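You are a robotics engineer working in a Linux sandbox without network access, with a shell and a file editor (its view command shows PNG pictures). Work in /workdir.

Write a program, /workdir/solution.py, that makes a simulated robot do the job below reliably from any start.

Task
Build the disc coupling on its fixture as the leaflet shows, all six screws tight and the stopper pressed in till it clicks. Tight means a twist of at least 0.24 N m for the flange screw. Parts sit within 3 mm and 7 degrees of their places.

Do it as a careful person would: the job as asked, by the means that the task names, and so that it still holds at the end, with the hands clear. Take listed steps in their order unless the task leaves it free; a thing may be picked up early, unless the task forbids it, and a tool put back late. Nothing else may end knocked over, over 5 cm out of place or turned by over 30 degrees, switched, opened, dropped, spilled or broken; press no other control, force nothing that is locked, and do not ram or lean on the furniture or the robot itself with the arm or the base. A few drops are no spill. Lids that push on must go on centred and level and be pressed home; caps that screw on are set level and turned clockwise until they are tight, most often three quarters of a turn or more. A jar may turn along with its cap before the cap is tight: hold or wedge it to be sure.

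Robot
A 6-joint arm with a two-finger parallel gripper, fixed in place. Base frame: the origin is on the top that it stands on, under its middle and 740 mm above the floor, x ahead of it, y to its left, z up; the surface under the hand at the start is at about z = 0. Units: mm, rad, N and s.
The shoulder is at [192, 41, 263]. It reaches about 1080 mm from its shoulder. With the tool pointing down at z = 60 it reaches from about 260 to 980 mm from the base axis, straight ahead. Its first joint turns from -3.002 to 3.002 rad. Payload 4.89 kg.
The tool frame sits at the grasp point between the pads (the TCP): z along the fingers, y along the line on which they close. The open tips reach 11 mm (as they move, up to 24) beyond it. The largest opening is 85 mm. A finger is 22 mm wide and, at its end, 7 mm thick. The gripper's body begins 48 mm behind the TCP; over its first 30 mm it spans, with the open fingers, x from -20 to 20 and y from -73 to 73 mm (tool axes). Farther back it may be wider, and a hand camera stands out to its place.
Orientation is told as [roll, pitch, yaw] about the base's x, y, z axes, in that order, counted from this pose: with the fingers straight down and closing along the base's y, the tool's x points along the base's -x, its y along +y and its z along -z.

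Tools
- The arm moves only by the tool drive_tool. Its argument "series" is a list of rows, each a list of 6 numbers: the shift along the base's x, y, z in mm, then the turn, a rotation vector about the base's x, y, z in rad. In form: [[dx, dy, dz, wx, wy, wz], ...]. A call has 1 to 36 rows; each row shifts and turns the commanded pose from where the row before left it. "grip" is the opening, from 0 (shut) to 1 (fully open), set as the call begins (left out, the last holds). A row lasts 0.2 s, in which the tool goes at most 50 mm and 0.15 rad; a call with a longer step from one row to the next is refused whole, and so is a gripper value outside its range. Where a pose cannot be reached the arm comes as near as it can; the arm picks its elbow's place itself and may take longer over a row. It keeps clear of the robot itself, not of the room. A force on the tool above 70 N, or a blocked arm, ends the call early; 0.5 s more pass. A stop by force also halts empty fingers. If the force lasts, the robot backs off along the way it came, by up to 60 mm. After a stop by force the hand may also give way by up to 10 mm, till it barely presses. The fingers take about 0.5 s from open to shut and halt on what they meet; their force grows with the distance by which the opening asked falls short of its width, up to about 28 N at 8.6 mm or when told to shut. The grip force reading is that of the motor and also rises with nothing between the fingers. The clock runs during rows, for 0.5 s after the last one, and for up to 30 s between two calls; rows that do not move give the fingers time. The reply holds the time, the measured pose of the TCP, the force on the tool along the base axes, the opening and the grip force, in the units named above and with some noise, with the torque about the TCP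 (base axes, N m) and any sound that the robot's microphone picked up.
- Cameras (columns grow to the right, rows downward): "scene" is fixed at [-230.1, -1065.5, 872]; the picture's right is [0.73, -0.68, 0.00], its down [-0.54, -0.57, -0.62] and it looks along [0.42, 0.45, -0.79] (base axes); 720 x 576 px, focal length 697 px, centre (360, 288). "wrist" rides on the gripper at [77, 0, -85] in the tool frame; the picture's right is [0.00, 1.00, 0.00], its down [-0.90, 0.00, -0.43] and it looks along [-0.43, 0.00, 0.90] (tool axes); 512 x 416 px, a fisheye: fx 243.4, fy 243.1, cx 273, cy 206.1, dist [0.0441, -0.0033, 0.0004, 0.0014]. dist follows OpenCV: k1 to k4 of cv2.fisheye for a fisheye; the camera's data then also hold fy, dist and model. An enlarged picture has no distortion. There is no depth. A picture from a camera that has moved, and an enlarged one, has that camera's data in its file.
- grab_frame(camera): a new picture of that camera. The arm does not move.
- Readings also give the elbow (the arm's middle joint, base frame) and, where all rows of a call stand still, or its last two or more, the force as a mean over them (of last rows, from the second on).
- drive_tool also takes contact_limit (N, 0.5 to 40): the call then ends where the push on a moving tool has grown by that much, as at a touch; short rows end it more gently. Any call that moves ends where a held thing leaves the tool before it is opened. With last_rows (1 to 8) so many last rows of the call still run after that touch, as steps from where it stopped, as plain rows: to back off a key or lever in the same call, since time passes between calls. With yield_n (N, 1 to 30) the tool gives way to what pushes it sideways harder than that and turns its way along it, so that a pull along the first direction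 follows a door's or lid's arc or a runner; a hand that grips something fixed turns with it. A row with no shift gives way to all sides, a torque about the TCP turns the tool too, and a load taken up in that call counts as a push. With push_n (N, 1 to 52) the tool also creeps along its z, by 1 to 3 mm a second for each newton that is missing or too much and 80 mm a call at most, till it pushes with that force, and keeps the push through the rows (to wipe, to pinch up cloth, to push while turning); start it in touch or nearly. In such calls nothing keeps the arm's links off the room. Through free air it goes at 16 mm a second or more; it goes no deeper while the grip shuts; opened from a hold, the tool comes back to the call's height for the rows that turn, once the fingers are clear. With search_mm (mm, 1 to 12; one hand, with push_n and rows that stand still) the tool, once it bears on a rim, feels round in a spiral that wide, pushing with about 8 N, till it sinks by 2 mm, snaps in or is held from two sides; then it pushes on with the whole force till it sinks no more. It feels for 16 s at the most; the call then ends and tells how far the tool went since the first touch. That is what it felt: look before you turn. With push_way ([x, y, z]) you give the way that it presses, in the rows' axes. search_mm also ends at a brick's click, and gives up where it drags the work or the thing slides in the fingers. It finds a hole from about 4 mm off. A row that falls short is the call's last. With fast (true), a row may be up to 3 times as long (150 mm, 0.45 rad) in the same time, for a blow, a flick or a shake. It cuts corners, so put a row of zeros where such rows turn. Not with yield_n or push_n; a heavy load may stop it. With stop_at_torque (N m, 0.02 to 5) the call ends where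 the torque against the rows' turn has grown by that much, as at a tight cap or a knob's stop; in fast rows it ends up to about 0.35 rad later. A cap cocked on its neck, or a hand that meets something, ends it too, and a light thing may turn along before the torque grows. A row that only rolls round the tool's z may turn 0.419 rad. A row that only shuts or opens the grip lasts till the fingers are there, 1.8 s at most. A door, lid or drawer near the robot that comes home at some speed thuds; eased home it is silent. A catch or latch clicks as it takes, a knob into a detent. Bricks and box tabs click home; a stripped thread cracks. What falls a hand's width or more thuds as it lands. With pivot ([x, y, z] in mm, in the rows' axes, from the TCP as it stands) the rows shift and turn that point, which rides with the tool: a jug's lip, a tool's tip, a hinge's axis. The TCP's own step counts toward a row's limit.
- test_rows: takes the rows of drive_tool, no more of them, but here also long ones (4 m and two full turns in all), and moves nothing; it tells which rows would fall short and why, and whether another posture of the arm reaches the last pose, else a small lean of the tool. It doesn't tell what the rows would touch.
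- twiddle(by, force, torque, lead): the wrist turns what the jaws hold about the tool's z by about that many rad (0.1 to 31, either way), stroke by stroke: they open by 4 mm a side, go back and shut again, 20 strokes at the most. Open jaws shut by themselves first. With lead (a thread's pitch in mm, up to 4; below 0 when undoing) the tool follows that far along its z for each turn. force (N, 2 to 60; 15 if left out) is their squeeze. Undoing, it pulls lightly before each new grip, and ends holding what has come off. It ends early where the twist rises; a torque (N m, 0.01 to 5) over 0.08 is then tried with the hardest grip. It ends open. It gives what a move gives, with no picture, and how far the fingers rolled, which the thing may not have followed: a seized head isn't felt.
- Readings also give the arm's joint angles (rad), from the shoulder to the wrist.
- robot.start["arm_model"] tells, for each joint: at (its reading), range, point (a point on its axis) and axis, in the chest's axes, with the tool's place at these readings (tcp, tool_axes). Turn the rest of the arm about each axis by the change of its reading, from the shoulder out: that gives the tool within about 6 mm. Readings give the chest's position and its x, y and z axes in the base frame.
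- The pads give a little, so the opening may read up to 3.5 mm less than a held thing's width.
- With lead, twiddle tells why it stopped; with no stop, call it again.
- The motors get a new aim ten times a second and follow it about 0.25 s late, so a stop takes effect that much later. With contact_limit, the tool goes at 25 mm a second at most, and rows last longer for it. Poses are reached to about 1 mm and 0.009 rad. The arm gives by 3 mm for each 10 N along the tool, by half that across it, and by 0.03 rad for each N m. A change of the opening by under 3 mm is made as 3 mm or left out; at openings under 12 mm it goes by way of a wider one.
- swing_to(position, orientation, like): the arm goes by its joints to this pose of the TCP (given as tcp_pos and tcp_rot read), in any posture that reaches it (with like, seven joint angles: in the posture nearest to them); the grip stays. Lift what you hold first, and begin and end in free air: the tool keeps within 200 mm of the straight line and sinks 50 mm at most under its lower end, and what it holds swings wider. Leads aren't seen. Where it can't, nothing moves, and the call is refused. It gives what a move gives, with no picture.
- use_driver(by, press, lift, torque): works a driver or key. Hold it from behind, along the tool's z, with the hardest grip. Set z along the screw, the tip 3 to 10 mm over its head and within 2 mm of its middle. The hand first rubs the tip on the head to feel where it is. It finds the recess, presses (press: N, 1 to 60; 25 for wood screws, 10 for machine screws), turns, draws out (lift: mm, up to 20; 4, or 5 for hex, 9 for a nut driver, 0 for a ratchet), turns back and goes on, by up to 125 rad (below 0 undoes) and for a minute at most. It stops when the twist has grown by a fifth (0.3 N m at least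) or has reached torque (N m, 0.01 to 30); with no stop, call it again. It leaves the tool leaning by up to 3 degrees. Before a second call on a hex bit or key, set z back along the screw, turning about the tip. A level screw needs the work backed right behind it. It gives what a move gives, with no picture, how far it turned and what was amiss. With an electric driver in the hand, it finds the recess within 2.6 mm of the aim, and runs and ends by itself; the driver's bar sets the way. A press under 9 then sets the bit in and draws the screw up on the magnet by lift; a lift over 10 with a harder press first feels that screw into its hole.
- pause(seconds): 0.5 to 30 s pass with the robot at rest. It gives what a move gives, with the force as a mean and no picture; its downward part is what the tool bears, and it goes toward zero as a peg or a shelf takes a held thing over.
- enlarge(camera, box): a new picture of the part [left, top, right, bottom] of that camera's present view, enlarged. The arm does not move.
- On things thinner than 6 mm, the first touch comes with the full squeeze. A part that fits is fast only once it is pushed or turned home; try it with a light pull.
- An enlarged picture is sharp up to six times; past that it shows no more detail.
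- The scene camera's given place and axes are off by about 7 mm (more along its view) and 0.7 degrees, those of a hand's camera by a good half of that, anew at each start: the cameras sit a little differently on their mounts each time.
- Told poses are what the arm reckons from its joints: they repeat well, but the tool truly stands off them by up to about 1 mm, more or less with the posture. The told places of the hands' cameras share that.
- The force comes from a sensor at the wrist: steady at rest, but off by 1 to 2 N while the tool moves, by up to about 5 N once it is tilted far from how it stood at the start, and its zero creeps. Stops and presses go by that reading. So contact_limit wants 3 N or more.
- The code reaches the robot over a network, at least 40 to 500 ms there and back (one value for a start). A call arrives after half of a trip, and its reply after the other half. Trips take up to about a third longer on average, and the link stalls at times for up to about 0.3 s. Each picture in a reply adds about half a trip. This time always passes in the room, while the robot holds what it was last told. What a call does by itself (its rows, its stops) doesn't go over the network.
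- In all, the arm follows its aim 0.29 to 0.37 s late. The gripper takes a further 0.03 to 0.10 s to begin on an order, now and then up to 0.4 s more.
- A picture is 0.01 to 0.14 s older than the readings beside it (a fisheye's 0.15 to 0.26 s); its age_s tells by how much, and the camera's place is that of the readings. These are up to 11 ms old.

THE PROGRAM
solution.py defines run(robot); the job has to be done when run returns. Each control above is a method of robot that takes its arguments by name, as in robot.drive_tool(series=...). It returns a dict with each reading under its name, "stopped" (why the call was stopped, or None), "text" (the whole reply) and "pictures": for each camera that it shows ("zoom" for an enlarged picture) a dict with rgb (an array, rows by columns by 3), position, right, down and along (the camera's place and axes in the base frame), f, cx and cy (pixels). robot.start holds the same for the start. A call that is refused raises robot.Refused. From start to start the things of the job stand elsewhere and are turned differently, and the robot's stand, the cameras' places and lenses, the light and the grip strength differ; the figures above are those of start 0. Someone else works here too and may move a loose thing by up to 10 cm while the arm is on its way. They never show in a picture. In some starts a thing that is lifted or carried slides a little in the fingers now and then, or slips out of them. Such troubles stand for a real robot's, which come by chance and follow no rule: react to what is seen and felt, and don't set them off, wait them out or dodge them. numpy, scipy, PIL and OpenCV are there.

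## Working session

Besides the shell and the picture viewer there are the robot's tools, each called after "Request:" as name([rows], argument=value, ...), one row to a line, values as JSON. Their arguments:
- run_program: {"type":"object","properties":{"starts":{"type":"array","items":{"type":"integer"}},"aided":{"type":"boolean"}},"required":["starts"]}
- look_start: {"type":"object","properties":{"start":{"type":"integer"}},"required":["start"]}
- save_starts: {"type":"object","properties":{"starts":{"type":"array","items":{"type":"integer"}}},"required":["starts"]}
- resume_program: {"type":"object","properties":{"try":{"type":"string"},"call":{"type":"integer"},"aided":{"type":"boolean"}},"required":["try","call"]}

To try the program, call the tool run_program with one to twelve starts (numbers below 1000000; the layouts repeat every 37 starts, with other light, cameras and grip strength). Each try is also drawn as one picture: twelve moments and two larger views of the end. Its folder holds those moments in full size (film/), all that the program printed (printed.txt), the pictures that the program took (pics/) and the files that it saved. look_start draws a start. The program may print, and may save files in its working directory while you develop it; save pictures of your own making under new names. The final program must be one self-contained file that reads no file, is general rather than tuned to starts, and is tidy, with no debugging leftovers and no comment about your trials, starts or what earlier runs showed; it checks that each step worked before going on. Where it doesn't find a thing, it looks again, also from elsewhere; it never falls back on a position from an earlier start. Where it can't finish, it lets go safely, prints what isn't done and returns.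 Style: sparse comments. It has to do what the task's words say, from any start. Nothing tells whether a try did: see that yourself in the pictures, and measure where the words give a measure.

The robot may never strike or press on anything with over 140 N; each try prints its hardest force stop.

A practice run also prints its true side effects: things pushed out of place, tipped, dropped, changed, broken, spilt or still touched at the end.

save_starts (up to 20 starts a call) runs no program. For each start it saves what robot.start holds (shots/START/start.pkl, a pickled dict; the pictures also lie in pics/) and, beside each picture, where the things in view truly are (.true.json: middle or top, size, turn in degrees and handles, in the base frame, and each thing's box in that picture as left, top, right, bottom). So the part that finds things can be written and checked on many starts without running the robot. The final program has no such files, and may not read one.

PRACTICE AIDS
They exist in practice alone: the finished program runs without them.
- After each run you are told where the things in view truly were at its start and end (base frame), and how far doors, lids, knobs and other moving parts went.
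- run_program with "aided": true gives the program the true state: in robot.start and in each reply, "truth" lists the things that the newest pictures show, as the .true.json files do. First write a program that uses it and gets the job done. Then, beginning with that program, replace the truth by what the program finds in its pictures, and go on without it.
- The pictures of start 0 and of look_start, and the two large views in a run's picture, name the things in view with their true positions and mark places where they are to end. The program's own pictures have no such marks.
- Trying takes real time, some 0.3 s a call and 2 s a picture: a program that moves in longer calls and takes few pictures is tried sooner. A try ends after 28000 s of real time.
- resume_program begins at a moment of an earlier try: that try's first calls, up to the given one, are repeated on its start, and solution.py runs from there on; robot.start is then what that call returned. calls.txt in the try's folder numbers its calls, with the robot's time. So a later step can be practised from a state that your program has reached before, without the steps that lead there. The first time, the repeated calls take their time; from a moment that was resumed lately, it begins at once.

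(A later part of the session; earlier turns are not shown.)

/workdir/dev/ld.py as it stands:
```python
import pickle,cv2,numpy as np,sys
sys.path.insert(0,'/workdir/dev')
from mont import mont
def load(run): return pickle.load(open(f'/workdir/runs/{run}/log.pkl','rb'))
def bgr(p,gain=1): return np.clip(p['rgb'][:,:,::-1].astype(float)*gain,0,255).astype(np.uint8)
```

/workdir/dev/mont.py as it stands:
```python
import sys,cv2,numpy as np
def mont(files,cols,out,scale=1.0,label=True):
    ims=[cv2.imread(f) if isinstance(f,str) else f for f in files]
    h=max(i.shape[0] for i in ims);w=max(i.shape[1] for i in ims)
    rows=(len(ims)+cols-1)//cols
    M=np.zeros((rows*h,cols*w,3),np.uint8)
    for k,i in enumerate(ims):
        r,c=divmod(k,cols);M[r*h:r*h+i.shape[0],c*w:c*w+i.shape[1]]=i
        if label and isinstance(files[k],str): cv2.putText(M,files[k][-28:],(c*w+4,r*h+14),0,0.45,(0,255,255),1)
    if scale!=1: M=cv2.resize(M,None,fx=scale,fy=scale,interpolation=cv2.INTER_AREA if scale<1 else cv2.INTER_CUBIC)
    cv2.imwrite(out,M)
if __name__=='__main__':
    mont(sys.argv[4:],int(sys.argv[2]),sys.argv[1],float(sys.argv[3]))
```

```bash
cd /workdir; cat src/e_survey.py; cat dev/t14.py; cat dev/lib.py; cat dev/dbg.py; cat dev/exp.sh
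```

```text
# ---------------------------------------------------------------- finding things

class Grid:
    """Square cells on the table, round the origin of frame T and along its axes."""

    def __init__(self, T, cell, half=750.0):
        self.cell, self.n = cell, int(2 * half / cell)
        self.T = T @ frame([-half, -half, -T[2, 3]])
        i, j = np.mgrid[:self.n, :self.n]
        self.points = carry(self.T, np.dstack([j, i, 0 * i]) * cell)

    def thrown(self, view, image, z):
        """The image as it lies on the level z."""
        lens = np.array([[view.f, 0, view.centre[0]], [0, view.f, view.centre[1]], [0, 0, 1]])
        plane = np.column_stack([self.T[:3, :2] * self.cell, self.T[:3, 3] + UP * z - view.eye])
        return cv2.warpPerspective(image, lens @ view.C[:3, :3].T @ plane, (self.n, self.n),
                                   flags=cv2.INTER_NEAREST | cv2.WARP_INVERSE_MAP)

    def mean(self, image, r0, r1):
        """The mean over a ring round each cell."""
        k = int(r1 / self.cell)
        r = np.hypot(*np.mgrid[-k:k + 1, -k:k + 1]) * self.cell
        kernel = ((r >= r0) & (r <= r1)).astype(np.float32)
        return cv2.filter2D(image, -1, kernel / kernel.sum())

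    def within(self, point, radius):
        return np.hypot(self.points[..., 0] - point[0], self.points[..., 1] - point[1]) < radius

    def footprint(self, thing, margin, levels=None):
        """The cells within margin of the thing at any of these levels."""
        near = self.within(thing.middle, thing.shape.radius + margin)
        levels = np.arange(0, thing.corners[:, 2].max() + 3, 6.0) if levels is None else np.array(levels)
        near[near] = (thing.distance(self.points[near] + levels[:, None, None] * UP) < margin).any(0)
        return near


# For each kind: colours, their level, a ring that shows them, a ring that does not, the turn that repeats it.
SIGNS = {'fixture': ((GREY, WARM), 9, (0, 50), (70, 95), TAU),
         'rack': ((WARM,), 23, (0, 42), (60, 90), TAU / 2),
         'key': ((RED,), KEY_GRIP + 5, (0, 22), (42, 55), TAU / 2),
         'holder': ((GREY, DARK, RED), 30, (0, 28), (45, 60), TAU / 4),
         'thick hub': ((GREY,), 14, (14, 44), (49, 58), TAU / 3),
         'thin hub': ((BLUE,), 8, (14, 44), (49, 58), TAU / 3),
         'disc': ((GREY, DARK, WARM), 12, (24, 40), (0, 16), TAU / 3),
         'stopper': ((WARM,), 15, (0, 11), (16, 22), 0),
         'screw': ((DARK,), 8, (0, 7), (22, 30), TAU),
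         'bush': ((GREY,), 11, (4, 9), (13, 18), 0)}
# How a small part lies on its side: the tilt of its axis, and a point on the axis with its height.
LYING = {'screw': (1.36, -3.0, 8.0), 'bush': (TAU / 4, 8.0, 9.5), 'stopper': (1.15, 10.0, 12.7)}


def lying(kind, point, head, tilt=None, rise=0.0):
    usual, along, height = LYING[kind]
    T = flat(point[0], point[1], height + rise, head) @ frame([0, 0, 0], turn([0, tilt or usual, 0]))
    return T @ frame(-along * UP)


def is_near_big(point, others):
    return any(t.distance(point[None])[0] < 24 for t in others if t.shape.radius > 30)


def rest_poses(kind, point, others):
    """Groups of poses in which a thing of this kind may rest at the point."""
    heads = np.arange(0, TAU, 0.2)
    if kind == 'screw':
        rests = [(None, 0)] + [(1.83, 1.5), (1.0, 6.0), (None, 9.0)] * is_near_big(point + UP * 6, others)
        return [[lying(kind, point, head, *rest) for head in heads] for rest in rests] + \
            [[frame(point + UP * HEAD_TOP, DOWN)]]
    turns = np.arange(0, SIGNS[kind][4] or 0.01, 0.08)
    groups = [[flat(point[0], point[1], 5.0 * (kind == 'key'), a) for a in turns]]
    if kind in LYING:
        groups.append([lying(kind, point, head) for head in heads])
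    if kind == 'stopper':
        groups.append([frame(point + UP * 18, DOWN)])
    return groups


def likeness(views, thing, others, around=True):
    """1 where the thing's marks have its colour and the mat shows round it, else less."""
    def share(P, colours):
        seen = np.concatenate([view.labels_at(P, [thing, *others]) for view in views])
        return (np.isin(seen, colours).sum() + 0.5) / ((seen > 0).sum() + 1)
    like = min(1.0, 0.1 + 1.3 * share(carry(thing.T, thing.shape.marks), [thing.shape.colour]))
    if around:
        r = thing.shape.radius + 8
        P = thing.middle + np.stack(np.meshgrid(*[np.linspace(-r, r, 17)] * 2, [0]), -1).reshape(-1, 3)
        P = P[np.abs(thing.distance(P) - 7) < 3.5] * [1, 1, 0]
        like *= min(1.0, 0.3 + share(P, [MAT])) if thing.shape.radius < 30 else 1.0
    return like


def best_views(views, point, radius, count):
    """The views that show a place best, each from another spot."""
    rated, chosen = [], []
    for view in views:
        P = point + ring(radius, 0, 8)
        share = view.inside(view.project(P), 3)
        share = (share & ~view.hidden(P, ())).mean() if share.any() else 0
        if share > 0.45:
            rated.append((share ** 3 * min(view.scale(point), 2.0) * unit(view.eye - point)[2] ** 3, view))
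    for _, view in sorted(rated, key=lambda r: -r[0]):
        if all(norm(view.eye - other.eye) > 20 for other in chosen):
            chosen.append(view)
    return chosen[:count]


def fitted(views, kind, poses, reach, others, loose, keep=3):
    """The best fit of edges and colours that starts from these poses, as (score, thing)."""
    fits = []
    for _, T in search(views[0], model(kind), poses, reach, others, 3 if reach > 15 else 2, keep):
        T, score = refine(views, model(kind), T, np.array(loose), others)
        fits.append((score * likeness(views, Thing(kind, T), others), Thing(kind, T)))
    return max(fits, key=lambda fit: fit[0])


def best_rest(views, kind, point, others):
    """The likeliest way in which a thing of this kind rests near the point, the usual way tried first."""
    best = (0.0, None)
    for k, poses in enumerate(rest_poses(kind, point, others)):
        give = 0.12 if kind == 'screw' and k else 0.003
        loose = [9, 9, 0.3 + 15 * give, give, give, 0.3]
        score, thing = fitted(views, kind, poses, 6 + 0.35 * SIGNS[kind][2][1], others, loose)
        best = max(best, (score - 0.06 * (k > 0), thing), key=lambda fit: fit[0])
        if best[0] > (0.85 if kind == 'screw' else 0.68):
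            break
    return best


def find(kind, views, grid, known, tries, region=None):
    """Things of a kind beside those that are known, the best first, as (score, thing)."""
    colours, level, inner, outer, _ = SIGNS[kind]
    labels = np.array([grid.thrown(view, view.open_labels, level) for view in views])
    share = (np.isin(labels, colours).sum(0) / np.maximum((labels > 0).sum(0), 1)).astype(np.float32)
    for thing in known:
        if kind != 'screw' or thing.kind != 'fixture':
            share[grid.footprint(thing, 1.5, [min(level, thing.corners[:, 2].max() - 1)])] = 0
    response = (grid.mean(share, *inner) - grid.mean(share, *outer)) * (1 if region is None else region)
    found = []

    def setting(point):
        near = [t for t in known if t.distance(point[None])[0] < 110]
        return best_views(views, point, inner[1] + 14, 3), near
    for _ in range(tries):
        at = np.unravel_index(response.argmax(), response.shape)
        if response[at] < 0.15:
            break
        response[grid.within(grid.points[at], max(inner[1] + 4, 18))] = 0
        chosen, near = setting(grid.points[at] + UP * level)
        if chosen:
            found.append(best_rest(chosen, kind, grid.points[at], near))
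    for rack in [t for t in known if t.kind == 'rack' and kind == 'screw']:
        for hole in carry(rack.T, RACK_HOLES):
            chosen, near = setting(hole)
            if chosen:
                found.append(fitted(chosen, kind, [frame(hole + UP * 9.5)], 3, near, [2, 2, 2, 0.05, 0.05, 1e-3]))
    kept = []
    for score, thing in sorted(found, key=lambda fit: -fit[0]):
        if score > 0.3 and all(t.distance(thing.middle[None])[0] > 1 or kind == 'key' or t.kind == 'key'
                               for t in known + [other for _, other in kept]):
            if all(norm(thing.middle - t.middle) > 14 for t in known + [t for _, t in kept] if t.kind == kind):
                kept.append((score, thing))
    return kept


LEVELS = np.array([10.0, 20.0, 35.0, 60.0, 100.0, 140.0, 200.0, 280.0])


def heights_seen(views, grid):
    """For each cell, the lowest level at which some picture looks through it onto the mat."""
    mats = [cv2.erode((view.labels == MAT).astype(np.uint8), np.ones((7, 7), np.uint8)) for view in views]
    height = np.full((grid.n, grid.n), LEVELS[-1])
    for z in np.r_[LEVELS[-2::-1], 0]:
        height[sum(grid.thrown(view, mat, z) for view, mat in zip(views, mats)) > 0] = z
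    return height


def find_leaflet(views, grid, height):
    """The board that leans back behind the fixture; the grid's x points to the front."""
    mid = grid.n // 2
    edge = mid - int(np.median((height[mid - 12:mid + 12, mid::-1] > 60).argmax(1)))
    runs = ndimage.label(height[:, edge - 3] > 0)[0]
    rows = np.flatnonzero(runs == runs[mid])
    T = grid.T @ frame([edge * grid.cell, rows.mean() * grid.cell, 0], turn([0, -0.5, 0]) @ np.eye(3)[[2, 0, 1]])
    chosen = [v for x in (-200, 0, 200) for v in best_views(views, carry(T, [x, 40, 0]), 40, 2)]
    T, score = refine(chosen, model('leaflet'), T, np.array([15, 15, 1, 0.03, 0.003, 0.03]),
                      axes=grid.T[:3, [1, 0, 2]], sigmas=(10, 8, 6, 4, 3, 2, 2))
    return score, Thing('leaflet', T)
from lib import *
for s in map(int,sys.argv[1:]):
    L=load('018_start%d'%s);t0=time.time()
    m,kn=pickle.load(open('/workdir/runs/018_start%d/found.pkl'%s,'rb'))
    W=[View(p,m,85) for t,r,p in L if t.startswith('tile')]
    known=[Thing(*k) for k in kn[:4]];tr=truth(s);g=Grid(known[0].T,2.5);g5=Grid(known[0].T,5.)
    H=heights_seen(W,g5)
    for t in known: H[g5.footprint(t,12)]=0
    sc,lf=find_leaflet(W,g5,H);print('START',s,'leaflet %.2f'%sc,pp(inv(known[0].T)@lf.T));known.append(lf)
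    for kind,n,tries in (('thick hub',1,3),('thin hub',1,2),('disc',1,3),('stopper',1,4),('screw',6,10),('bush',6,12)):
        f=find(kind,W,g,known,tries,g.within(known[0].middle,520));line=''
        for k,(sc,t) in enumerate(f[:n+2]):
            c=[norm((t.middle-x['centre'])) for x in tr if NAMES[x['name']]==kind]
            line+=(' | ' if k==n else ' ')+'%.2f'%sc+'(%.1f'%min(c)+(' t%.0f'%np.degrees(tilt_of(t.T)) if abs(tilt_of(t.T)-1.36*(kind=='screw'))>.03 else '')+')'
        if n>1 or kind=='stopper': print('  %-9s %4.1fs'%(kind,time.time()-t0),line)
        known+=[t for sc,t in f[:n]]
    pickle.dump((m,[(t.kind,t.T) for t in known]),open('/workdir/runs/018_start%d/found2.pkl'%s,'wb'))
import sys,glob;sys.path.insert(0,'/workdir/dev')
from ld import *
exec(''.join(open(f).read() for f in sorted(glob.glob('/workdir/src/*.py'))))
np.set_printoptions(precision=3,suppress=True,linewidth=170)
CAL=np.array([-1.0805,-0.1731,5.0831,0.0046,0,-0.0053]);M0=MOUNT@frame(CAL[:3],turn(CAL[3:]))
def overlay(v,shapes,T,blockers=(),gain=1.0,scale=1,im=None,col=(0,0,255)):
    if im is None:
        im=np.clip(255*(v.rgb[...,::-1]/255.)**(1/gain),0,255).astype(np.uint8)
        im=cv2.resize(im,None,fx=scale,fy=scale,interpolation=cv2.INTER_CUBIC)
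    P,uv,n,w=traced(v,shapes,T,blockers)
    for u,k in zip(uv,w): cv2.circle(im,tuple(np.round(((u+.5)*scale-.5)*16).astype(int)),16,col if k>0.5 else (255,255,0),-1,cv2.LINE_AA,4)
    return im
def pp(T): return '%s yaw%.1f z%s'%(np.round(T[:3,3],2),np.degrees(yaw_of(T)),np.round(T[:3,2],3))
def tool(r): return frame(r['tcp_pos'],Rotation.from_euler('xyz',r['tcp_rot']).as_matrix()@DOWN)
import json,time
def truth(s): return json.load(open(f'/workdir/shots/{s%37}/pics/000_scene.true.json'))['things']
def hitpoint(s):
    p=pickle.load(open(f'/workdir/shots/{s}/start.pkl','rb'))['pictures']['scene'];return p['position']-np.array(p['along'])*p['position'][2]/p['along'][2]
NAMES={'thick lobed hub':'thick hub','thin lobed hub':'thin hub','flex disc':'disc','spacer bush':'bush','flange screw':'screw','bore stopper':'stopper'}


import pickle, time
LOG = []
def tap(robot):
    class Tap:
        def __init__(s): s.start=robot.start; s.Refused=robot.Refused; s.last={k:v for k,v in robot.start.items() if k!='pictures'}; s.n=0; s.tag=''
        def __getattr__(s,name):
            def call(**k):
                t=time.time();r=getattr(robot,name)(**k);s.n+=1;s.dt=time.time()-t
                if 'tcp_pos' in r: s.last={a:v for a,v in r.items() if a!='pictures'}
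                for c,p in r.get('pictures',{}).items(): LOG.append((s.tag,dict(s.last,call=s.n,truth=r.get('truth')),p))
                return r
            return call
    return Tap()
def show(arm,tag=''):
    r=arm.reply;extra=[l for l in r['text'].split('\n') if not l.startswith(('time','tcp_','contact_force','torque','width','gripper_f','joint','elbow','chest'))]
    print('#%d'%arm.robot.n,tag,'t',r['time'],r['tcp_pos'],r['tcp_rot'],'F',r['contact_force'],'T',r['torque'],'w',r['width'],r['gripper_force'],r['stopped'] or '','dt%.1f'%arm.robot.dt,' | '.join(extra))
def dump(): pickle.dump(LOG,open('log.pkl','wb'))
def pp(T): return '%s yaw%.1f z%s'%(np.round(T[:3,3],2),np.degrees(yaw_of(T)),np.round(T[:3,2],3))
#!/bin/bash
# experiment build: a..d + dbg + given file
cat src/a_geom.py src/b_shapes.py src/c_vision.py src/d_arm.py dev/dbg.py "$@" > solution.py
python3 -c "import ast;ast.parse(open('solution.py').read())" && echo ok
```

```bash
cd /workdir; cat dev/e_common.py; cat dev/e10.py; cat dev/ld.py
```

```text
np.set_printoptions(precision=3,suppress=True,linewidth=170)
CAL=np.array([-1.0805,-0.1731,5.0831,0.0046,0,-0.0053])
FIX=flat(259.9,-650.14,0,np.pi)
def down(p,yaw=0.): return frame(p,turn(UP*yaw)@DOWN)
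def err(arm,T): return np.r_[T[:3,3]-arm.T[:3,3],turn_of(T[:3,:3]@arm.T[:3,:3].T)]
def go(arm,T,h=150,**k):
    a=arm.aim.copy();b=T.copy();a[2,3]=max(h,a[2,3]);b[2,3]=max(h,b[2,3])
    arm.follow([a,b,T],rest=1,free=True,**k)
def look(arm,kind,T,reach=4,poses=None,loose=(3,3,.3,1e-4,1e-4,.2),blockers=(),shapes=None):
    shapes=shapes or model(kind)
    arm.robot.tag=kind
    v=arm.zoom(np.vstack([corners(s.shape,T@s.T) for s in shapes]),reach)
    if reach: s,T=search(v,shapes,poses or [T],reach,blockers,blur=4)[0]
    T,sc=refine([v],shapes,T,np.array(loose),blockers)
    print('look',kind,pp(T),'score %.2f'%sc)
    return T
def inhand(arm,kind,H,loose=(2,.3,.5,.01,.05,.02)):
    arm.robot.tag='in '+kind
    T=arm.T@H
    v=arm.zoom(corners(SHAPES[kind],T),4)
    T,sc=refine([v],model(kind),T,np.array(loose),axes=arm.T[:3,:3],sigmas=(8,6,5,4,3,2,2,1.5,1.5))
    H2=inv(v.tool)@T
    print('inhand',kind,'moved',H2[:3,3]-H[:3,3],turn_of(H2[:3,:3]@H[:3,:3].T),'score %.2f'%sc)
    return H2
def start(robot):
    arm=Arm.__new__(Arm);arm.robot=tap(robot);arm.mount=MOUNT@frame(CAL[:3],turn(CAL[3:]));arm.read(robot.start);arm.aim,arm.agreed=arm.T,0
    arm.lens=robot.start.get('pictures',{}).get('wrist') or arm.robot.grab_frame(camera='wrist')['pictures']['wrist']
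    return arm
def pick(arm,kind,T,yaw,w,tipz,open_,**k):
    h=tipz+tip_reach(w)
    go(arm,down(T[:3,3]+UP*(h+35),yaw),grip=min(open_/85.1,1))
    T=look(arm,kind,T,**k)
    G=down(T[:3,3]+UP*h,yaw if kind!='disc' else yaw+wrap(yaw_of(T)-yaw,TAU/6))
    arm.follow([shifted(G,UP*14)],rest=1)
    arm.follow([G],contact_limit=5);show(arm,'at')
    arm.grip(0);show(arm,'shut')
    H=inv(arm.T)@T
    arm.follow([shifted(G,UP*50)],rest=1);show(arm,'lifted')
    return inhand(arm,kind,H)
def put(arm,kind,H,T,above,open_):
    G=T@inv(H)
    go(arm,shifted(G,UP*above));show(arm,'over')
    arm.robot.tag='over '+kind;arm.zoom(corners(SHAPES[kind],T),8)
    arm.follow([shifted(G,-UP*1.5)],step=2,contact_limit=5);show(arm,'down');print('   left',err(arm,G))
    arm.grip(open_);show(arm,'open')
    arm.follow([shifted(G,UP*45)],rest=1)
    return look(arm,kind,T,0,loose=(1,1,1,.02,.02,.05))

def lying(x,y,z,head,tilt=1.36): return flat(x,y,z,head)@frame([0,0,0],turn([0,tilt,0]))
def screw_grasp(T,lam,a=8.0,d=3.5):
    """tool leaning lam toward the head; flange a from the -x corner and d inside the end edge"""
    h=unit(T[:3,2]*[1,1,0]);z=-(np.cos(lam)*UP+np.sin(lam)*h);x=np.sin(lam)*UP-np.cos(lam)*h
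    R=np.column_stack([x,np.cross(z,x),z]);c=carry(T,[0,0,0.75])
    return frame(c-R@np.array([a-11,0,tip_reach(18)-d]),R)
def pick_screw(arm,T,lam):
    G=screw_grasp(T,lam)
    go(arm,shifted(G,UP*30),grip=34/85.1)
    h=azimuth(T[:3,2])
    T=look(arm,'screw',T,4,poses=[lying(*T[:3,3],h+e) for e in np.arange(-.4,.41,.08)],loose=(3,3,.2,1e-4,1e-4,.2))
    G=screw_grasp(T,lam)
    arm.follow([shifted(G,UP*12),G],step=10,rest=1,contact_limit=5);show(arm,'at');print('  off',gap(G,arm.T))
    arm.grip(0);show(arm,'shut')
    H=inv(arm.T)@T
    arm.follow([shifted(G,UP*50)],rest=1,free=True);show(arm,'lifted')
    return inhand(arm,'screw',H,loose=(1,.3,.5,.05,.1,.05))
def upright(H,p,az):
    """tool pose that holds the screw upright with its origin at p, the hand leaning toward az"""
    T=frame(p)@inv(H);return flat(*p,az-azimuth(-T[:3,2]))@inv(H)
def insert(arm,T,p,az,lam=39):
    H=pick_screw(arm,T,np.radians(lam))
    go(arm,upright(H,p+UP*34,az),170)
    H=inhand(arm,'screw',H,loose=(1,.3,.5,.05,.1,.05))
    arm.follow([upright(H,p+UP*31,az)],rest=1,free=True)
    arm.follow([upright(H,p+UP*13,az)],step=2,contact_limit=6);show(arm,'down');print('  screw',pp(arm.T@H),p)
    arm.grip(30)
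    arm.follow([shifted(arm.aim,UP*25)],rest=1,free=True)
RACK=flat(361.67,-805.15);HOLD=flat(339.6,-940.05)
def key_grasp(T,lam,flip,depth=0.):
    R=T[:3,:3]@turn(UP*np.pi*flip)@np.diag([1.,-1,-1])@turn([0,lam,0])
    return frame(carry(T,UP*KEY_GRIP)-R[:,2]*depth,R)
def snap(arm,tag,P,m=6): arm.robot.tag=tag;return arm.zoom(np.atleast_2d(P),m)

def viewpoint(p,h=440.):
    p=np.array([p[0],p[1],0.]);d=p-FIRST_AXIS*[1,1,0];out=unit(d);p=p+out*max(0,400-norm(d))
    for pull in np.arange(0,500,15):
        R=turn(np.cross(out,UP)*np.arctan(pull/h))@turn(UP*azimuth(out))@DOWN
        T=frame(p-out*pull+UP*h-R@MOUNT[:3,3],R)
        if reachable(T) and reachable(shifted(T,out*15)): return T
def tiles(arm):
    for v in (78,178):
        for u in (143,273,403): arm.enlarge([u-78,v-78,u+78,v+78])
def run(robot):
    t0=time.time()
    arm=Arm(robot);arm.robot=tap(robot)
    P=np.array([t['centre'] for t in robot.start['truth']]) if isinstance(robot.start['truth'],list) else None
    if P is None: print(robot.start['truth']);P=np.array([t['centre'] for t in robot.start['truth']['things']])
    mid=(P.max(0)+P.min(0))/2
    p=robot.start['pictures']['scene'];hit=p['position']-np.array(p['along'])*p['position'][2]/p['along'][2]
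    a=arm.aim.copy();a[2,3]=max(a[2,3],355);arm.follow([a],rest=1)
    out=unit((mid-FIRST_AXIS)*[1,1,0]);az=azimuth(out)
    for k,q in enumerate([hit-out*50]+[mid-out*50+230*heading(az+j*TAU/6) for j in range(6)]):
        ok=arm.follow([viewpoint(q)],rest=2,free=True);show(arm,'view %d %s'%(k,ok))
        arm.robot.tag='over %d'%k;arm.robot.grab_frame(camera='wrist')
        arm.robot.tag='tile %d'%k;tiles(arm)
        if k==0:
            for w in (21,50,85.1):
                arm.grip(w,5);arm.robot.tag='pad';arm.zoom(carry(arm.T,pad_shape(arm.width).edges[:,:3]),4)
    arm.robot.tag='scene';arm.robot.grab_frame(camera='scene')
    dump()
    if az<-1:
      for z in (30,180,350):
        for r in (450,550,650,750,850):
            poses=[frame(FIRST_AXIS*[1,1,0]+heading(a)*r+UP*z,turn(UP*a)@DOWN) for a in np.arange(-1.3,-2.31,-0.05)]
            rows=[];last=arm.aim
            for T in poses: rows.append([float(v) for v in gap(last,T).round(3)]);last=T
            try: print(z,r,robot.test_rows(series=rows)['text'][:700])
            except Exception as e: print('ERR',e)
    print('real',time.time()-t0)
import pickle,cv2,numpy as np,sys
sys.path.insert(0,'/workdir/dev')
from mont import mont
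def load(run): return pickle.load(open(f'/workdir/runs/{run}/log.pkl','rb'))
def bgr(p,gain=1): return np.clip(p['rgb'][:,:,::-1].astype(float)*gain,0,255).astype(np.uint8)
```

```bash
cd /workdir; cat dev/e7.py dev/e8.py dev/e9.py; cat dev/t13.py; ls runs
```

```text
def run(robot):
    arm=start(robot);print(robot.start['text'].split('\n')[9])
    try:
        p=carry(FIX,bolt(5)+UP*47.5)
        H=frame([0.7,-0.6,94.7],np.diag([1.,-1,-1]));S=frame(p+UP*4.3)
        yaw=1.57+(solve_arm(arm.T)[0][5]+2.75)
        T=flat(*(p+UP*24),yaw)@inv(H)
        arm.follow([shifted(arm.aim,UP*8),shifted(T,-T[:3,0]*8)],rest=1,free=True)
        H=inhand(arm,'key',H,loose=(1,1,.3,.02,.02,.02));print(pp(H))
        arm.robot.tag='screw';v=arm.zoom(corners(SHAPES['screw'],S)[1::2],3)
        bl=[Thing('key',arm.T@H),Thing('disc',FIX@flat(0,0,35.5))]
        S,sc=refine([v],model('screw'),S,np.array([1,1,.1,1e-4,1e-4,1e-4]),bl);print('screw',pp(S),sc)
        top=S[:3,3]+UP*8
        for k in range(7):
            T=down(top,yaw+np.pi);T=shifted(T,-T[:3,:3]@H[:3,3])
            arm.follow([shifted(T,UP*3)],rest=1,free=True,twist=0.14);print('tip',pp(arm.T@H),arm.reply['joint angles'][-1])
            arm.follow([shifted(T,-UP*9)],step=1.5,contact_limit=4);print('touch',pp(arm.T@H),arm.force)
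            for part in (3,10):
                arm.run([rolled(arm.aim,0.41*(i+1)) for i in range(part)],push_n=8,stop_at_torque=0.3);show(arm,'turn');print('   tip',pp(arm.T@H),arm.reply['joint angles'][-1])
                if arm.reply['stopped']: break
            if arm.reply['stopped']:
                for i in range(6):
                    arm.follow([rolled(arm.aim,0.02)],rest=2);show(arm,'more')
                    if abs(arm.torque[2])>0.4: break
                break
            arm.follow([shifted(arm.aim,UP*12)],step=6)
            back=arm.reply['joint angles'][-1]+2.75
            arm.run([rolled(arm.aim,-back*(i+1)/14) for i in range(14)],free=True)
        snap(arm,'tip',carry(arm.T@H,[[0,0,0],[0,0,-10]]),10)
    finally: dump()

def run(robot):
    arm=start(robot)
    try:
        p=np.array([242.6,-619.6,47.5]);top=p+UP*8
        H=frame([0.5,-0.65,94.8],np.diag([1.,-1,-1]))
        rng=np.random.default_rng(1)
        show(arm,'start');print('   tip',pp(arm.T@H));arm.follow([rolled(arm.aim,-0.07)],rest=2);show(arm,'back')
        arm.follow([shifted(arm.aim,UP*14)],step=3,rest=2);show(arm,'up')
        back=arm.reply['joint angles'][-1]+1.5
        arm.run([rolled(arm.aim,-back*(i+1)/12) for i in range(12)],free=True);R0=arm.aim[:3,:3]
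        for k,off in enumerate(([0,0],[0.8,0],[0,-0.8],[-0.8,0.3],[0,1.3])):
            R=down(top,yaw_of(frame(top,R0))+np.pi+rng.uniform(-.5,.5))[:3,:3];T=frame(top+[*off,0]-R@H[:3,3],R)
            arm.follow([shifted(T,UP*4)],rest=1,free=True)
            arm.follow([shifted(T,-UP*9)],step=1.5,contact_limit=4);print('touch',off,pp(arm.T@H),arm.force)
            A=arm.aim
            for part in range(3):
                n=24;r=[1.0,1.5,2.0][part]*(part>0)
                A=arm.aim
                arm.run([shifted(rolled(A,0.05*(i+1)),r*np.sin(np.pi*(i+1)/n)*heading(i*TAU/6)) for i in range(n)],push_n=8,stop_at_torque=0.15);show(arm,'turn');print('   tip',pp(arm.T@H))
                if arm.reply['stopped']: break
            arm.run([arm.aim]*8,push_n=10);show(arm,'push');print('   tip',pp(arm.T@H))
            if (arm.T@H)[2,3]<53.5 and k==0:
                for i in range(12):
                    arm.follow([rolled(arm.aim,0.02)],rest=2);show(arm,'more')
                    if abs(arm.torque[2])>0.38: break
                arm.follow([rolled(arm.aim,-0.07)],rest=2);show(arm,'back')
            arm.follow([shifted(arm.aim,UP*14)],step=4,contact_limit=15);show(arm,'out')
    finally: dump()

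def run(robot):
    arm=start(robot)
    try:
        p=np.array([243,-620.3,47.5]);top=p+UP*6
        H=frame([0.5,-0.65,94.8],np.diag([1.,-1,-1]))
        arm.run([arm.aim]*4,push_n=6);show(arm,'push')
        for i in range(16):
            arm.follow([rolled(arm.aim,-0.025)],rest=1);show(arm,'backlash')
            if arm.torque[2]<-0.06: break
        arm.follow([rolled(arm.aim,0.0125*i)],rest=1)
        R=arm.aim[:3,:3]
        for k,mode in enumerate(('plain','yield','wiggle','yield','wiggle')):
            A=arm.aim
            if mode=='plain': arm.follow([shifted(A,UP*14)],step=2,rest=2)
            if mode=='yield': arm.follow([shifted(A,UP*14)],step=2,rest=2,yield_n=1)
            if mode=='wiggle': arm.run([shifted(rolled(A,0.02*(-1)**i),UP*1.4*(i+1)+0.8*heading(i*2)) for i in range(10)]+[shifted(A,UP*14)]*2)
            show(arm,mode);print('   tip',pp(arm.T@H))
            snap(arm,'tip',carry(arm.T@H,[[0,0,0],[0,0,-10]]),10)
            T=frame(top-R@H[:3,3],R)
            arm.follow([shifted(T,UP*3),shifted(T,-UP*7)],step=1.5,contact_limit=5);print('touch',pp(arm.T@H),arm.force)
            for part in range(4):
                n=24;r=[1.0,1.5,2.0,2][part];A=arm.aim
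                arm.run([shifted(rolled(A,0.05*(i+1)),r*np.sin(np.pi*(i+1)/n)*heading(i*TAU/6)) for i in range(n)],push_n=6,stop_at_torque=0.12);print('   tip',pp(arm.T@H))
                if arm.reply['stopped']: break
            arm.run([arm.aim]*4,push_n=6);show(arm,'push')
            if k==4: break
            arm.follow([rolled(arm.aim,-0.06)],rest=1);show(arm,'back');R=arm.aim[:3,:3]
        for i in range(14):
            arm.follow([rolled(arm.aim,0.06)],twist=0.03,rest=1);show(arm,'more')
    finally: dump()
from lib import *
L=load('018_start12')
for t,r,p in L:
    if t=='pad':
        v=View(p,MOUNT,r['width']);print(r['width'],r['tcp_pos'],v.tool[:3,3],v.f,v.centre,v.rgb.shape)
        sh=[Thing('pads',np.eye(4),pad_shape(v.width))]
        print([len(traced(v,sh,shifted(v.tool,UP*dz))[0]) for dz in (-9,-6,-3,0,3,6,9)])
003_start0
004_start0
005_start0
006_start0
007_start0
008_start0
009_start0
010_start0
011_start0
012_start0
013_start0
014_start0
015_start0
016_start0
017_start0
018_start12
018_start13
018_start15
018_start16
018_start20
018_start23
018_start27
018_start28
018_start29
018_start30
018_start4
018_start7
```

View /workdir/start0/pics/000_scene.png

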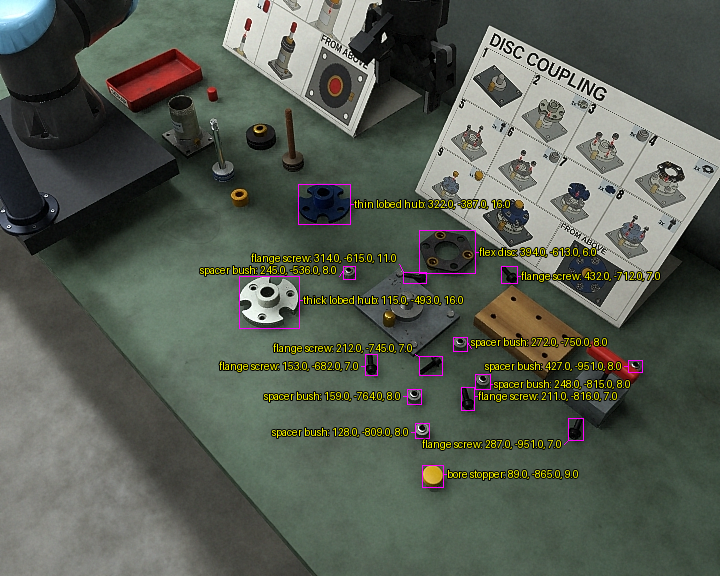

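```bash
cd /workdir; ls -t v | head -80 | tr '\n' ' '; cat dev/t12.py; sed -n 1,60p runs/016_start0/printed.txt | cut -c1-220
```

```text
a.png b.png f.png k.png c.png from lib import *
import time
for s in (4,7,12,13,15,16,20,23,27,28,29,30):
    L=load('018_start%d'%s);t0=time.time()
    V=[View(p,MOUNT,r['width']) for t,r,p in L if t=='pad']
    v=V[0];sh=[Thing('pads',np.eye(4),pad_shape(v.width))]
    sc,T=search(v,sh,[v.tool@frame(UP*dz) for dz in (-9,-6,-3,0,3,6,9)],12,blur=3,ways=v.tool[:3,:2].T)[0]
    m=inv(T)@v.C
    m1,s1=calibrated(m,V[:1],[],(6,4,3,2))
    m2,s2=calibrated(m1,[V[0],V[2]],[],(6,4,3,2,1.5,1.5))
    m3,s3=calibrated(m1,V,[],(6,4,3,2,1.5,1.5))
    print(s,'%.2f'%sc,gap(MOUNT,m)[:3],'%.2f'%s2,gap(MOUNT,m2)*[1,1,1,1e3,1e3,1e3],'%.2f'%s3,gap(MOUNT,m3)*[1,1,1,1e3,1e3,1e3],'%.1fs'%(time.time()-t0))
#1 start t 398.8 [242.1, -618.7, 143.6] [-0.009, -0.004, 2.21] F [-2.4, 2.4, 0.3] T [0.08, -0.03, 0.09] w 15.5 28.1  dt3.1 
   tip [ 243.38 -617.9    48.81] yaw-53.4 z[-0.005 -0.009  1.   ]
#2 back t 401.2 [241.9, -618.5, 143.6] [-0.009, 0.002, 2.274] F [-1.7, 0.9, -0.2] T [0.02, 0.07, 0.0] w 15.5 27.5  dt6.0 mean force: [-1.7, 0.68, -0.1]
#3 up t 403.8 [242.6, -619.3, 157.9] [-0.01, 0.005, 2.274] F [-0.2, 0.0, -1.4] T [0.0, -0.03, 0.01] w 15.5 27.8  dt5.0 mean force: [-0.29, 0.06, -0.99]
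touch [0, 0] [ 242.32 -619.46   53.7 ] yaw-178.7 z[0. 0. 1.] [-0.5  0.1  0.3]
#7 turn t 417.1 [243.3, -619.6, 144.1] [-0.002, -0.013, -1.051] F [0.0, -0.7, 0.1] T [-0.07, -0.07, 0.02] w 15.5 28.0 stopped in row 23: the torque grew by the amount asked; the commanded pose is now the measured one dt1
   tip [ 242.94 -620.65   49.3 ] yaw119.8 z[-0.005  0.012  1.   ]
#8 push t 419.9 [243.2, -620.0, 143.6] [0.0, -0.007, -1.047] F [-0.1, 1.6, 8.8] T [0.16, 0.01, 0.02] w 15.5 27.4  dt7.7 mean force: [-0.56, 1.56, 8.39]
   tip [ 242.72 -620.47   48.8 ] yaw120.0 z[-0.004  0.006  1.   ]
#9 more t 421.6 [243.2, -620.3, 143.6] [0.0, -0.005, -1.063] F [-0.3, 1.4, 8.6] T [0.05, -0.04, 0.11] w 15.5 27.7  dt4.2 mean force: [-0.51, 1.17, 8.54]
#10 more t 423.4 [243.3, -620.8, 143.6] [0.0, -0.004, -1.086] F [-0.3, 1.2, 9.0] T [0.05, -0.07, 0.16] w 15.5 28.1  dt4.3 mean force: [-0.24, 0.87, 8.7]
#11 more t 425.2 [243.3, -620.9, 143.6] [0.0, -0.004, -1.105] F [-0.2, 1.0, 8.7] T [-0.05, -0.06, 0.2] w 15.5 27.7  dt5.5 mean force: [-0.07, 0.9, 8.73]
#12 more t 426.9 [243.3, -620.9, 143.6] [0.0, -0.005, -1.126] F [-0.4, -0.4, 7.6] T [-0.03, -0.08, 0.2] w 15.5 27.7  dt6.6 mean force: [-0.61, 0.39, 8.74]
#13 more t 428.7 [243.2, -620.4, 143.5] [-0.002, -0.009, -1.145] F [-0.8, -0.3, 9.2] T [0.15, -0.09, 0.23] w 15.5 27.8  dt7.7 mean force: [-0.86, -1.04, 8.32]
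#14 more t 430.4 [243.2, -620.8, 143.5] [-0.002, -0.007, -1.162] F [-0.3, -0.4, 7.0] T [-0.17, -0.13, 0.24] w 15.5 28.1  dt9.1 mean force: [-0.62, 0.68, 8.94]
#15 more t 432.2 [243.1, -620.3, 143.5] [-0.002, -0.012, -1.182] F [-0.6, -0.5, 9.2] T [0.09, -0.12, 0.26] w 15.5 27.5  dt9.7 mean force: [-0.7, -0.96, 8.28]
#16 more t 434.0 [243.4, -620.6, 143.5] [-0.003, -0.009, -1.201] F [-1.7, 0.3, 9.5] T [0.24, 0.03, 0.29] w 15.5 27.9  dt8.1 mean force: [-1.7, -0.08, 8.57]
#17 more t 435.7 [243.0, -620.5, 143.5] [-0.002, -0.012, -1.218] F [0.2, -1.0, 7.8] T [0.0, -0.16, 0.31] w 15.5 27.8  dt7.6 mean force: [-0.1, -0.17, 8.23]
#18 more t 437.5 [243.1, -620.8, 143.5] [-0.002, -0.012, -1.243] F [-0.8, 1.3, 8.7] T [0.11, -0.11, 0.32] w 15.5 28.3  dt7.9 mean force: [-1.19, 0.59, 8.57]
#19 more t 439.2 [243.1, -620.3, 143.4] [-0.002, -0.016, -1.259] F [-0.7, -0.7, 8.2] T [0.04, -0.14, 0.34] w 15.5 28.4  dt7.9 mean force: [-0.79, -0.95, 8.1]
#20 more t 441.0 [242.9, -620.7, 143.4] [0.0, -0.014, -1.279] F [-0.2, 0.2, 8.5] T [0.14, -0.11, 0.37] w 15.5 27.7  dt8.5 mean force: [-0.07, -0.23, 8.19]
#21 back t 442.9 [242.9, -621.1, 143.4] [0.002, -0.011, -1.222] F [-0.6, 0.1, 8.4] T [-0.07, -0.13, 0.0] w 15.5 28.0  dt8.3 mean force: [-0.4, -0.17, 8.29]
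#22 out t 444.9 [243.0, -620.1, 150.5] [0.002, -0.012, -1.22] F [-0.5, -3.8, -5.6] T [-0.23, -0.14, 0.05] w 15.5 27.6  dt6.4 
touch [0.8, 0] [ 243.55 -619.11   52.5 ] yaw-154.3 z[-0.004  0.     1.   ] [-1.1  1.  -0.5]
#25 turn t 454.5 [244.5, -619.2, 143.5] [-0.004, 0.0, -0.218] F [-0.8, -0.7, 0.3] T [-0.02, -0.18, 0.02] w 15.5 27.9 stopped in row 16: the torque grew by the amount asked; the commanded pose is now the measured one dt14
   tip [ 243.79 -620.1    48.7 ] yaw167.5 z[0.001 0.004 1.   ]
#26 push t 457.2 [244.5, -620.0, 143.4] [0.0, 0.0, -0.211] F [-0.5, 1.5, 9.2] T [0.16, -0.12, 0.04] w 15.5 28.1  dt9.0 mean force: [-0.42, 1.58, 8.71]
   tip [ 243.87 -620.53   48.6 ] yaw167.9 z[0. 0. 1.]
#27 out t 459.2 [244.8, -619.5, 151.4] [-0.003, -0.005, -0.208] F [0.3, -0.7, -5.2] T [-0.1, -0.2, 0.05] w 15.5 27.4  dt6.5 
touch [0, -0.8] [ 243.68 -620.15   56.6 ] yaw160.9 z[-0.006  0.004  1.   ] [0.4 0.4 0. ]
#30 turn t 463.8 [243.0, -619.1, 149.3] [-0.004, -0.01, -0.351] F [0.1, -1.6, -4.2] T [-0.12, -0.08, 0.08] w 15.5 27.6 stopped in row 3: the torque grew by the amount asked; the commanded pose is now the measured one dt5
   tip [ 243.07 -620.22   54.5 ] yaw159.9 z[-0.008  0.007  1.   ]
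#31 push t 466.5 [243.5, -619.9, 143.6] [-0.005, -0.009, -0.349] F [-1.1, 0.8, 9.1] T [0.09, -0.03, 0.11] w 15.5 28.2  dt8.9 mean force: [-1.07, 0.89, 7.82]
   tip [ 243.45 -621.08   48.8 ] yaw160.0 z[-0.007  0.008  1.   ]
#32 out t 468.5 [243.9, -619.5, 150.3] [-0.005, -0.009, -0.344] F [-0.2, -1.2, -7.0] T [-0.07, -0.11, 0.15] w 15.5 28.0  dt6.7 
touch [-0.8, 0.3] [ 241.38 -618.56   53.4 ] yaw-154.1 z[-0.    -0.004  1.   ] [-0.5  0.5  0. ]
#35 turn t 478.8 [241.8, -618.2, 147.9] [-0.005, 0.002, -0.743] F [-0.3, -0.6, 8.3] T [-0.09, -0.07, 0.02] w 15.5 27.8  dt18.0 
   tip [ 240.53 -618.56   53.11] yaw137.4 z[0.005 0.002 1.   ]
#36 turn t 484.7 [241.7, -618.2, 147.9] [0.0, -0.003, -1.939] F [-1.9, 0.1, 8.5] T [0.04, -0.05, 0.01] w 15.5 27.9  dt16.5 
   tip [ 241.17 -617.76   53.1 ] yaw68.9 z[0.001 0.003 1.   ]
#37 turn t 488.1 [241.3, -619.3, 144.3] [0.011, -0.003, -2.437] F [-0.9, -1.3, 0.2] T [-0.05, -0.14, 0.02] w 15.5 27.4 stopped in row 12: the torque grew by the amount asked; the commanded pose is now the measured one dt
   tip [ 241.72 -619.46   49.5 ] yaw40.4 z[-0.005  0.01   1.   ]
#38 push t 490.9 [241.4, -619.5, 143.4] [0.009, -0.002, -2.437] F [-0.8, 1.1, 8.6] T [0.17, -0.11, 0.05] w 15.5 27.7  dt7.8 mean force: [-0.98, 1.08, 8.3]
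   tip [ 241.77 -619.45   48.6 ] yaw40.4 z[-0.004  0.008  1.   ]
#39 out t 492.8 [241.6, -619.3, 151.2] [0.012, -0.002, -2.437] F [0.5, -1.4, -5.0] T [0.05, -0.24, 0.04] w 15.5 27.4  dt5.3 
touch [0, 1.3] [ 242.69 -617.95   53.4 ] yaw169.4 z[-0.005 -0.001  1.   ] [-0.9 -0.1  0.2]
#42 turn t 505.4 [243.5, -619.5, 143.4] [-0.003, -0.005, -1.381] F [-2.0, -3.7, 6.3] T [-0.25, -0.13, 0.1] w 15.5 27.9  dt16.1 
   tip [ 242.58 -619.65   48.6 ] yaw100.9 z[0.002 0.005 1.   ]
#43 turn t 506.9 [243.5, -619.4, 143.4] [-0.003, -0.005, -1.412] F [-0.8, -0.8, 0.2] T [-0.01, -0.1, 0.01] w 15.5 28.1 stopped in row 3: the torque grew by the amount asked; the commanded pose is now the measured one dt3
   tip [ 242.57 -619.52   48.6 ] yaw99.1 z[0.002 0.005 1.   ]
#44 push t 509.6 [243.6, -620.0, 143.4] [-0.003, -0.002, -1.407] F [-0.9, 2.2, 11.5] T [0.21, -0.02, 0.06] w 15.5 27.8  dt7.9 mean force: [-0.9, 1.37, 9.03]
   tip [ 242.63 -619.85   48.6 ] yaw99.4 z[0.003 0.002 1.   ]
#45 out t 511.5 [244.3, -619.6, 149.9] [-0.003, -0.006, -1.408] F [0.0, -1.5, -6.8] T [-0.05, -0.13, 0.14] w 15.5 27.9  dt4.7 
```

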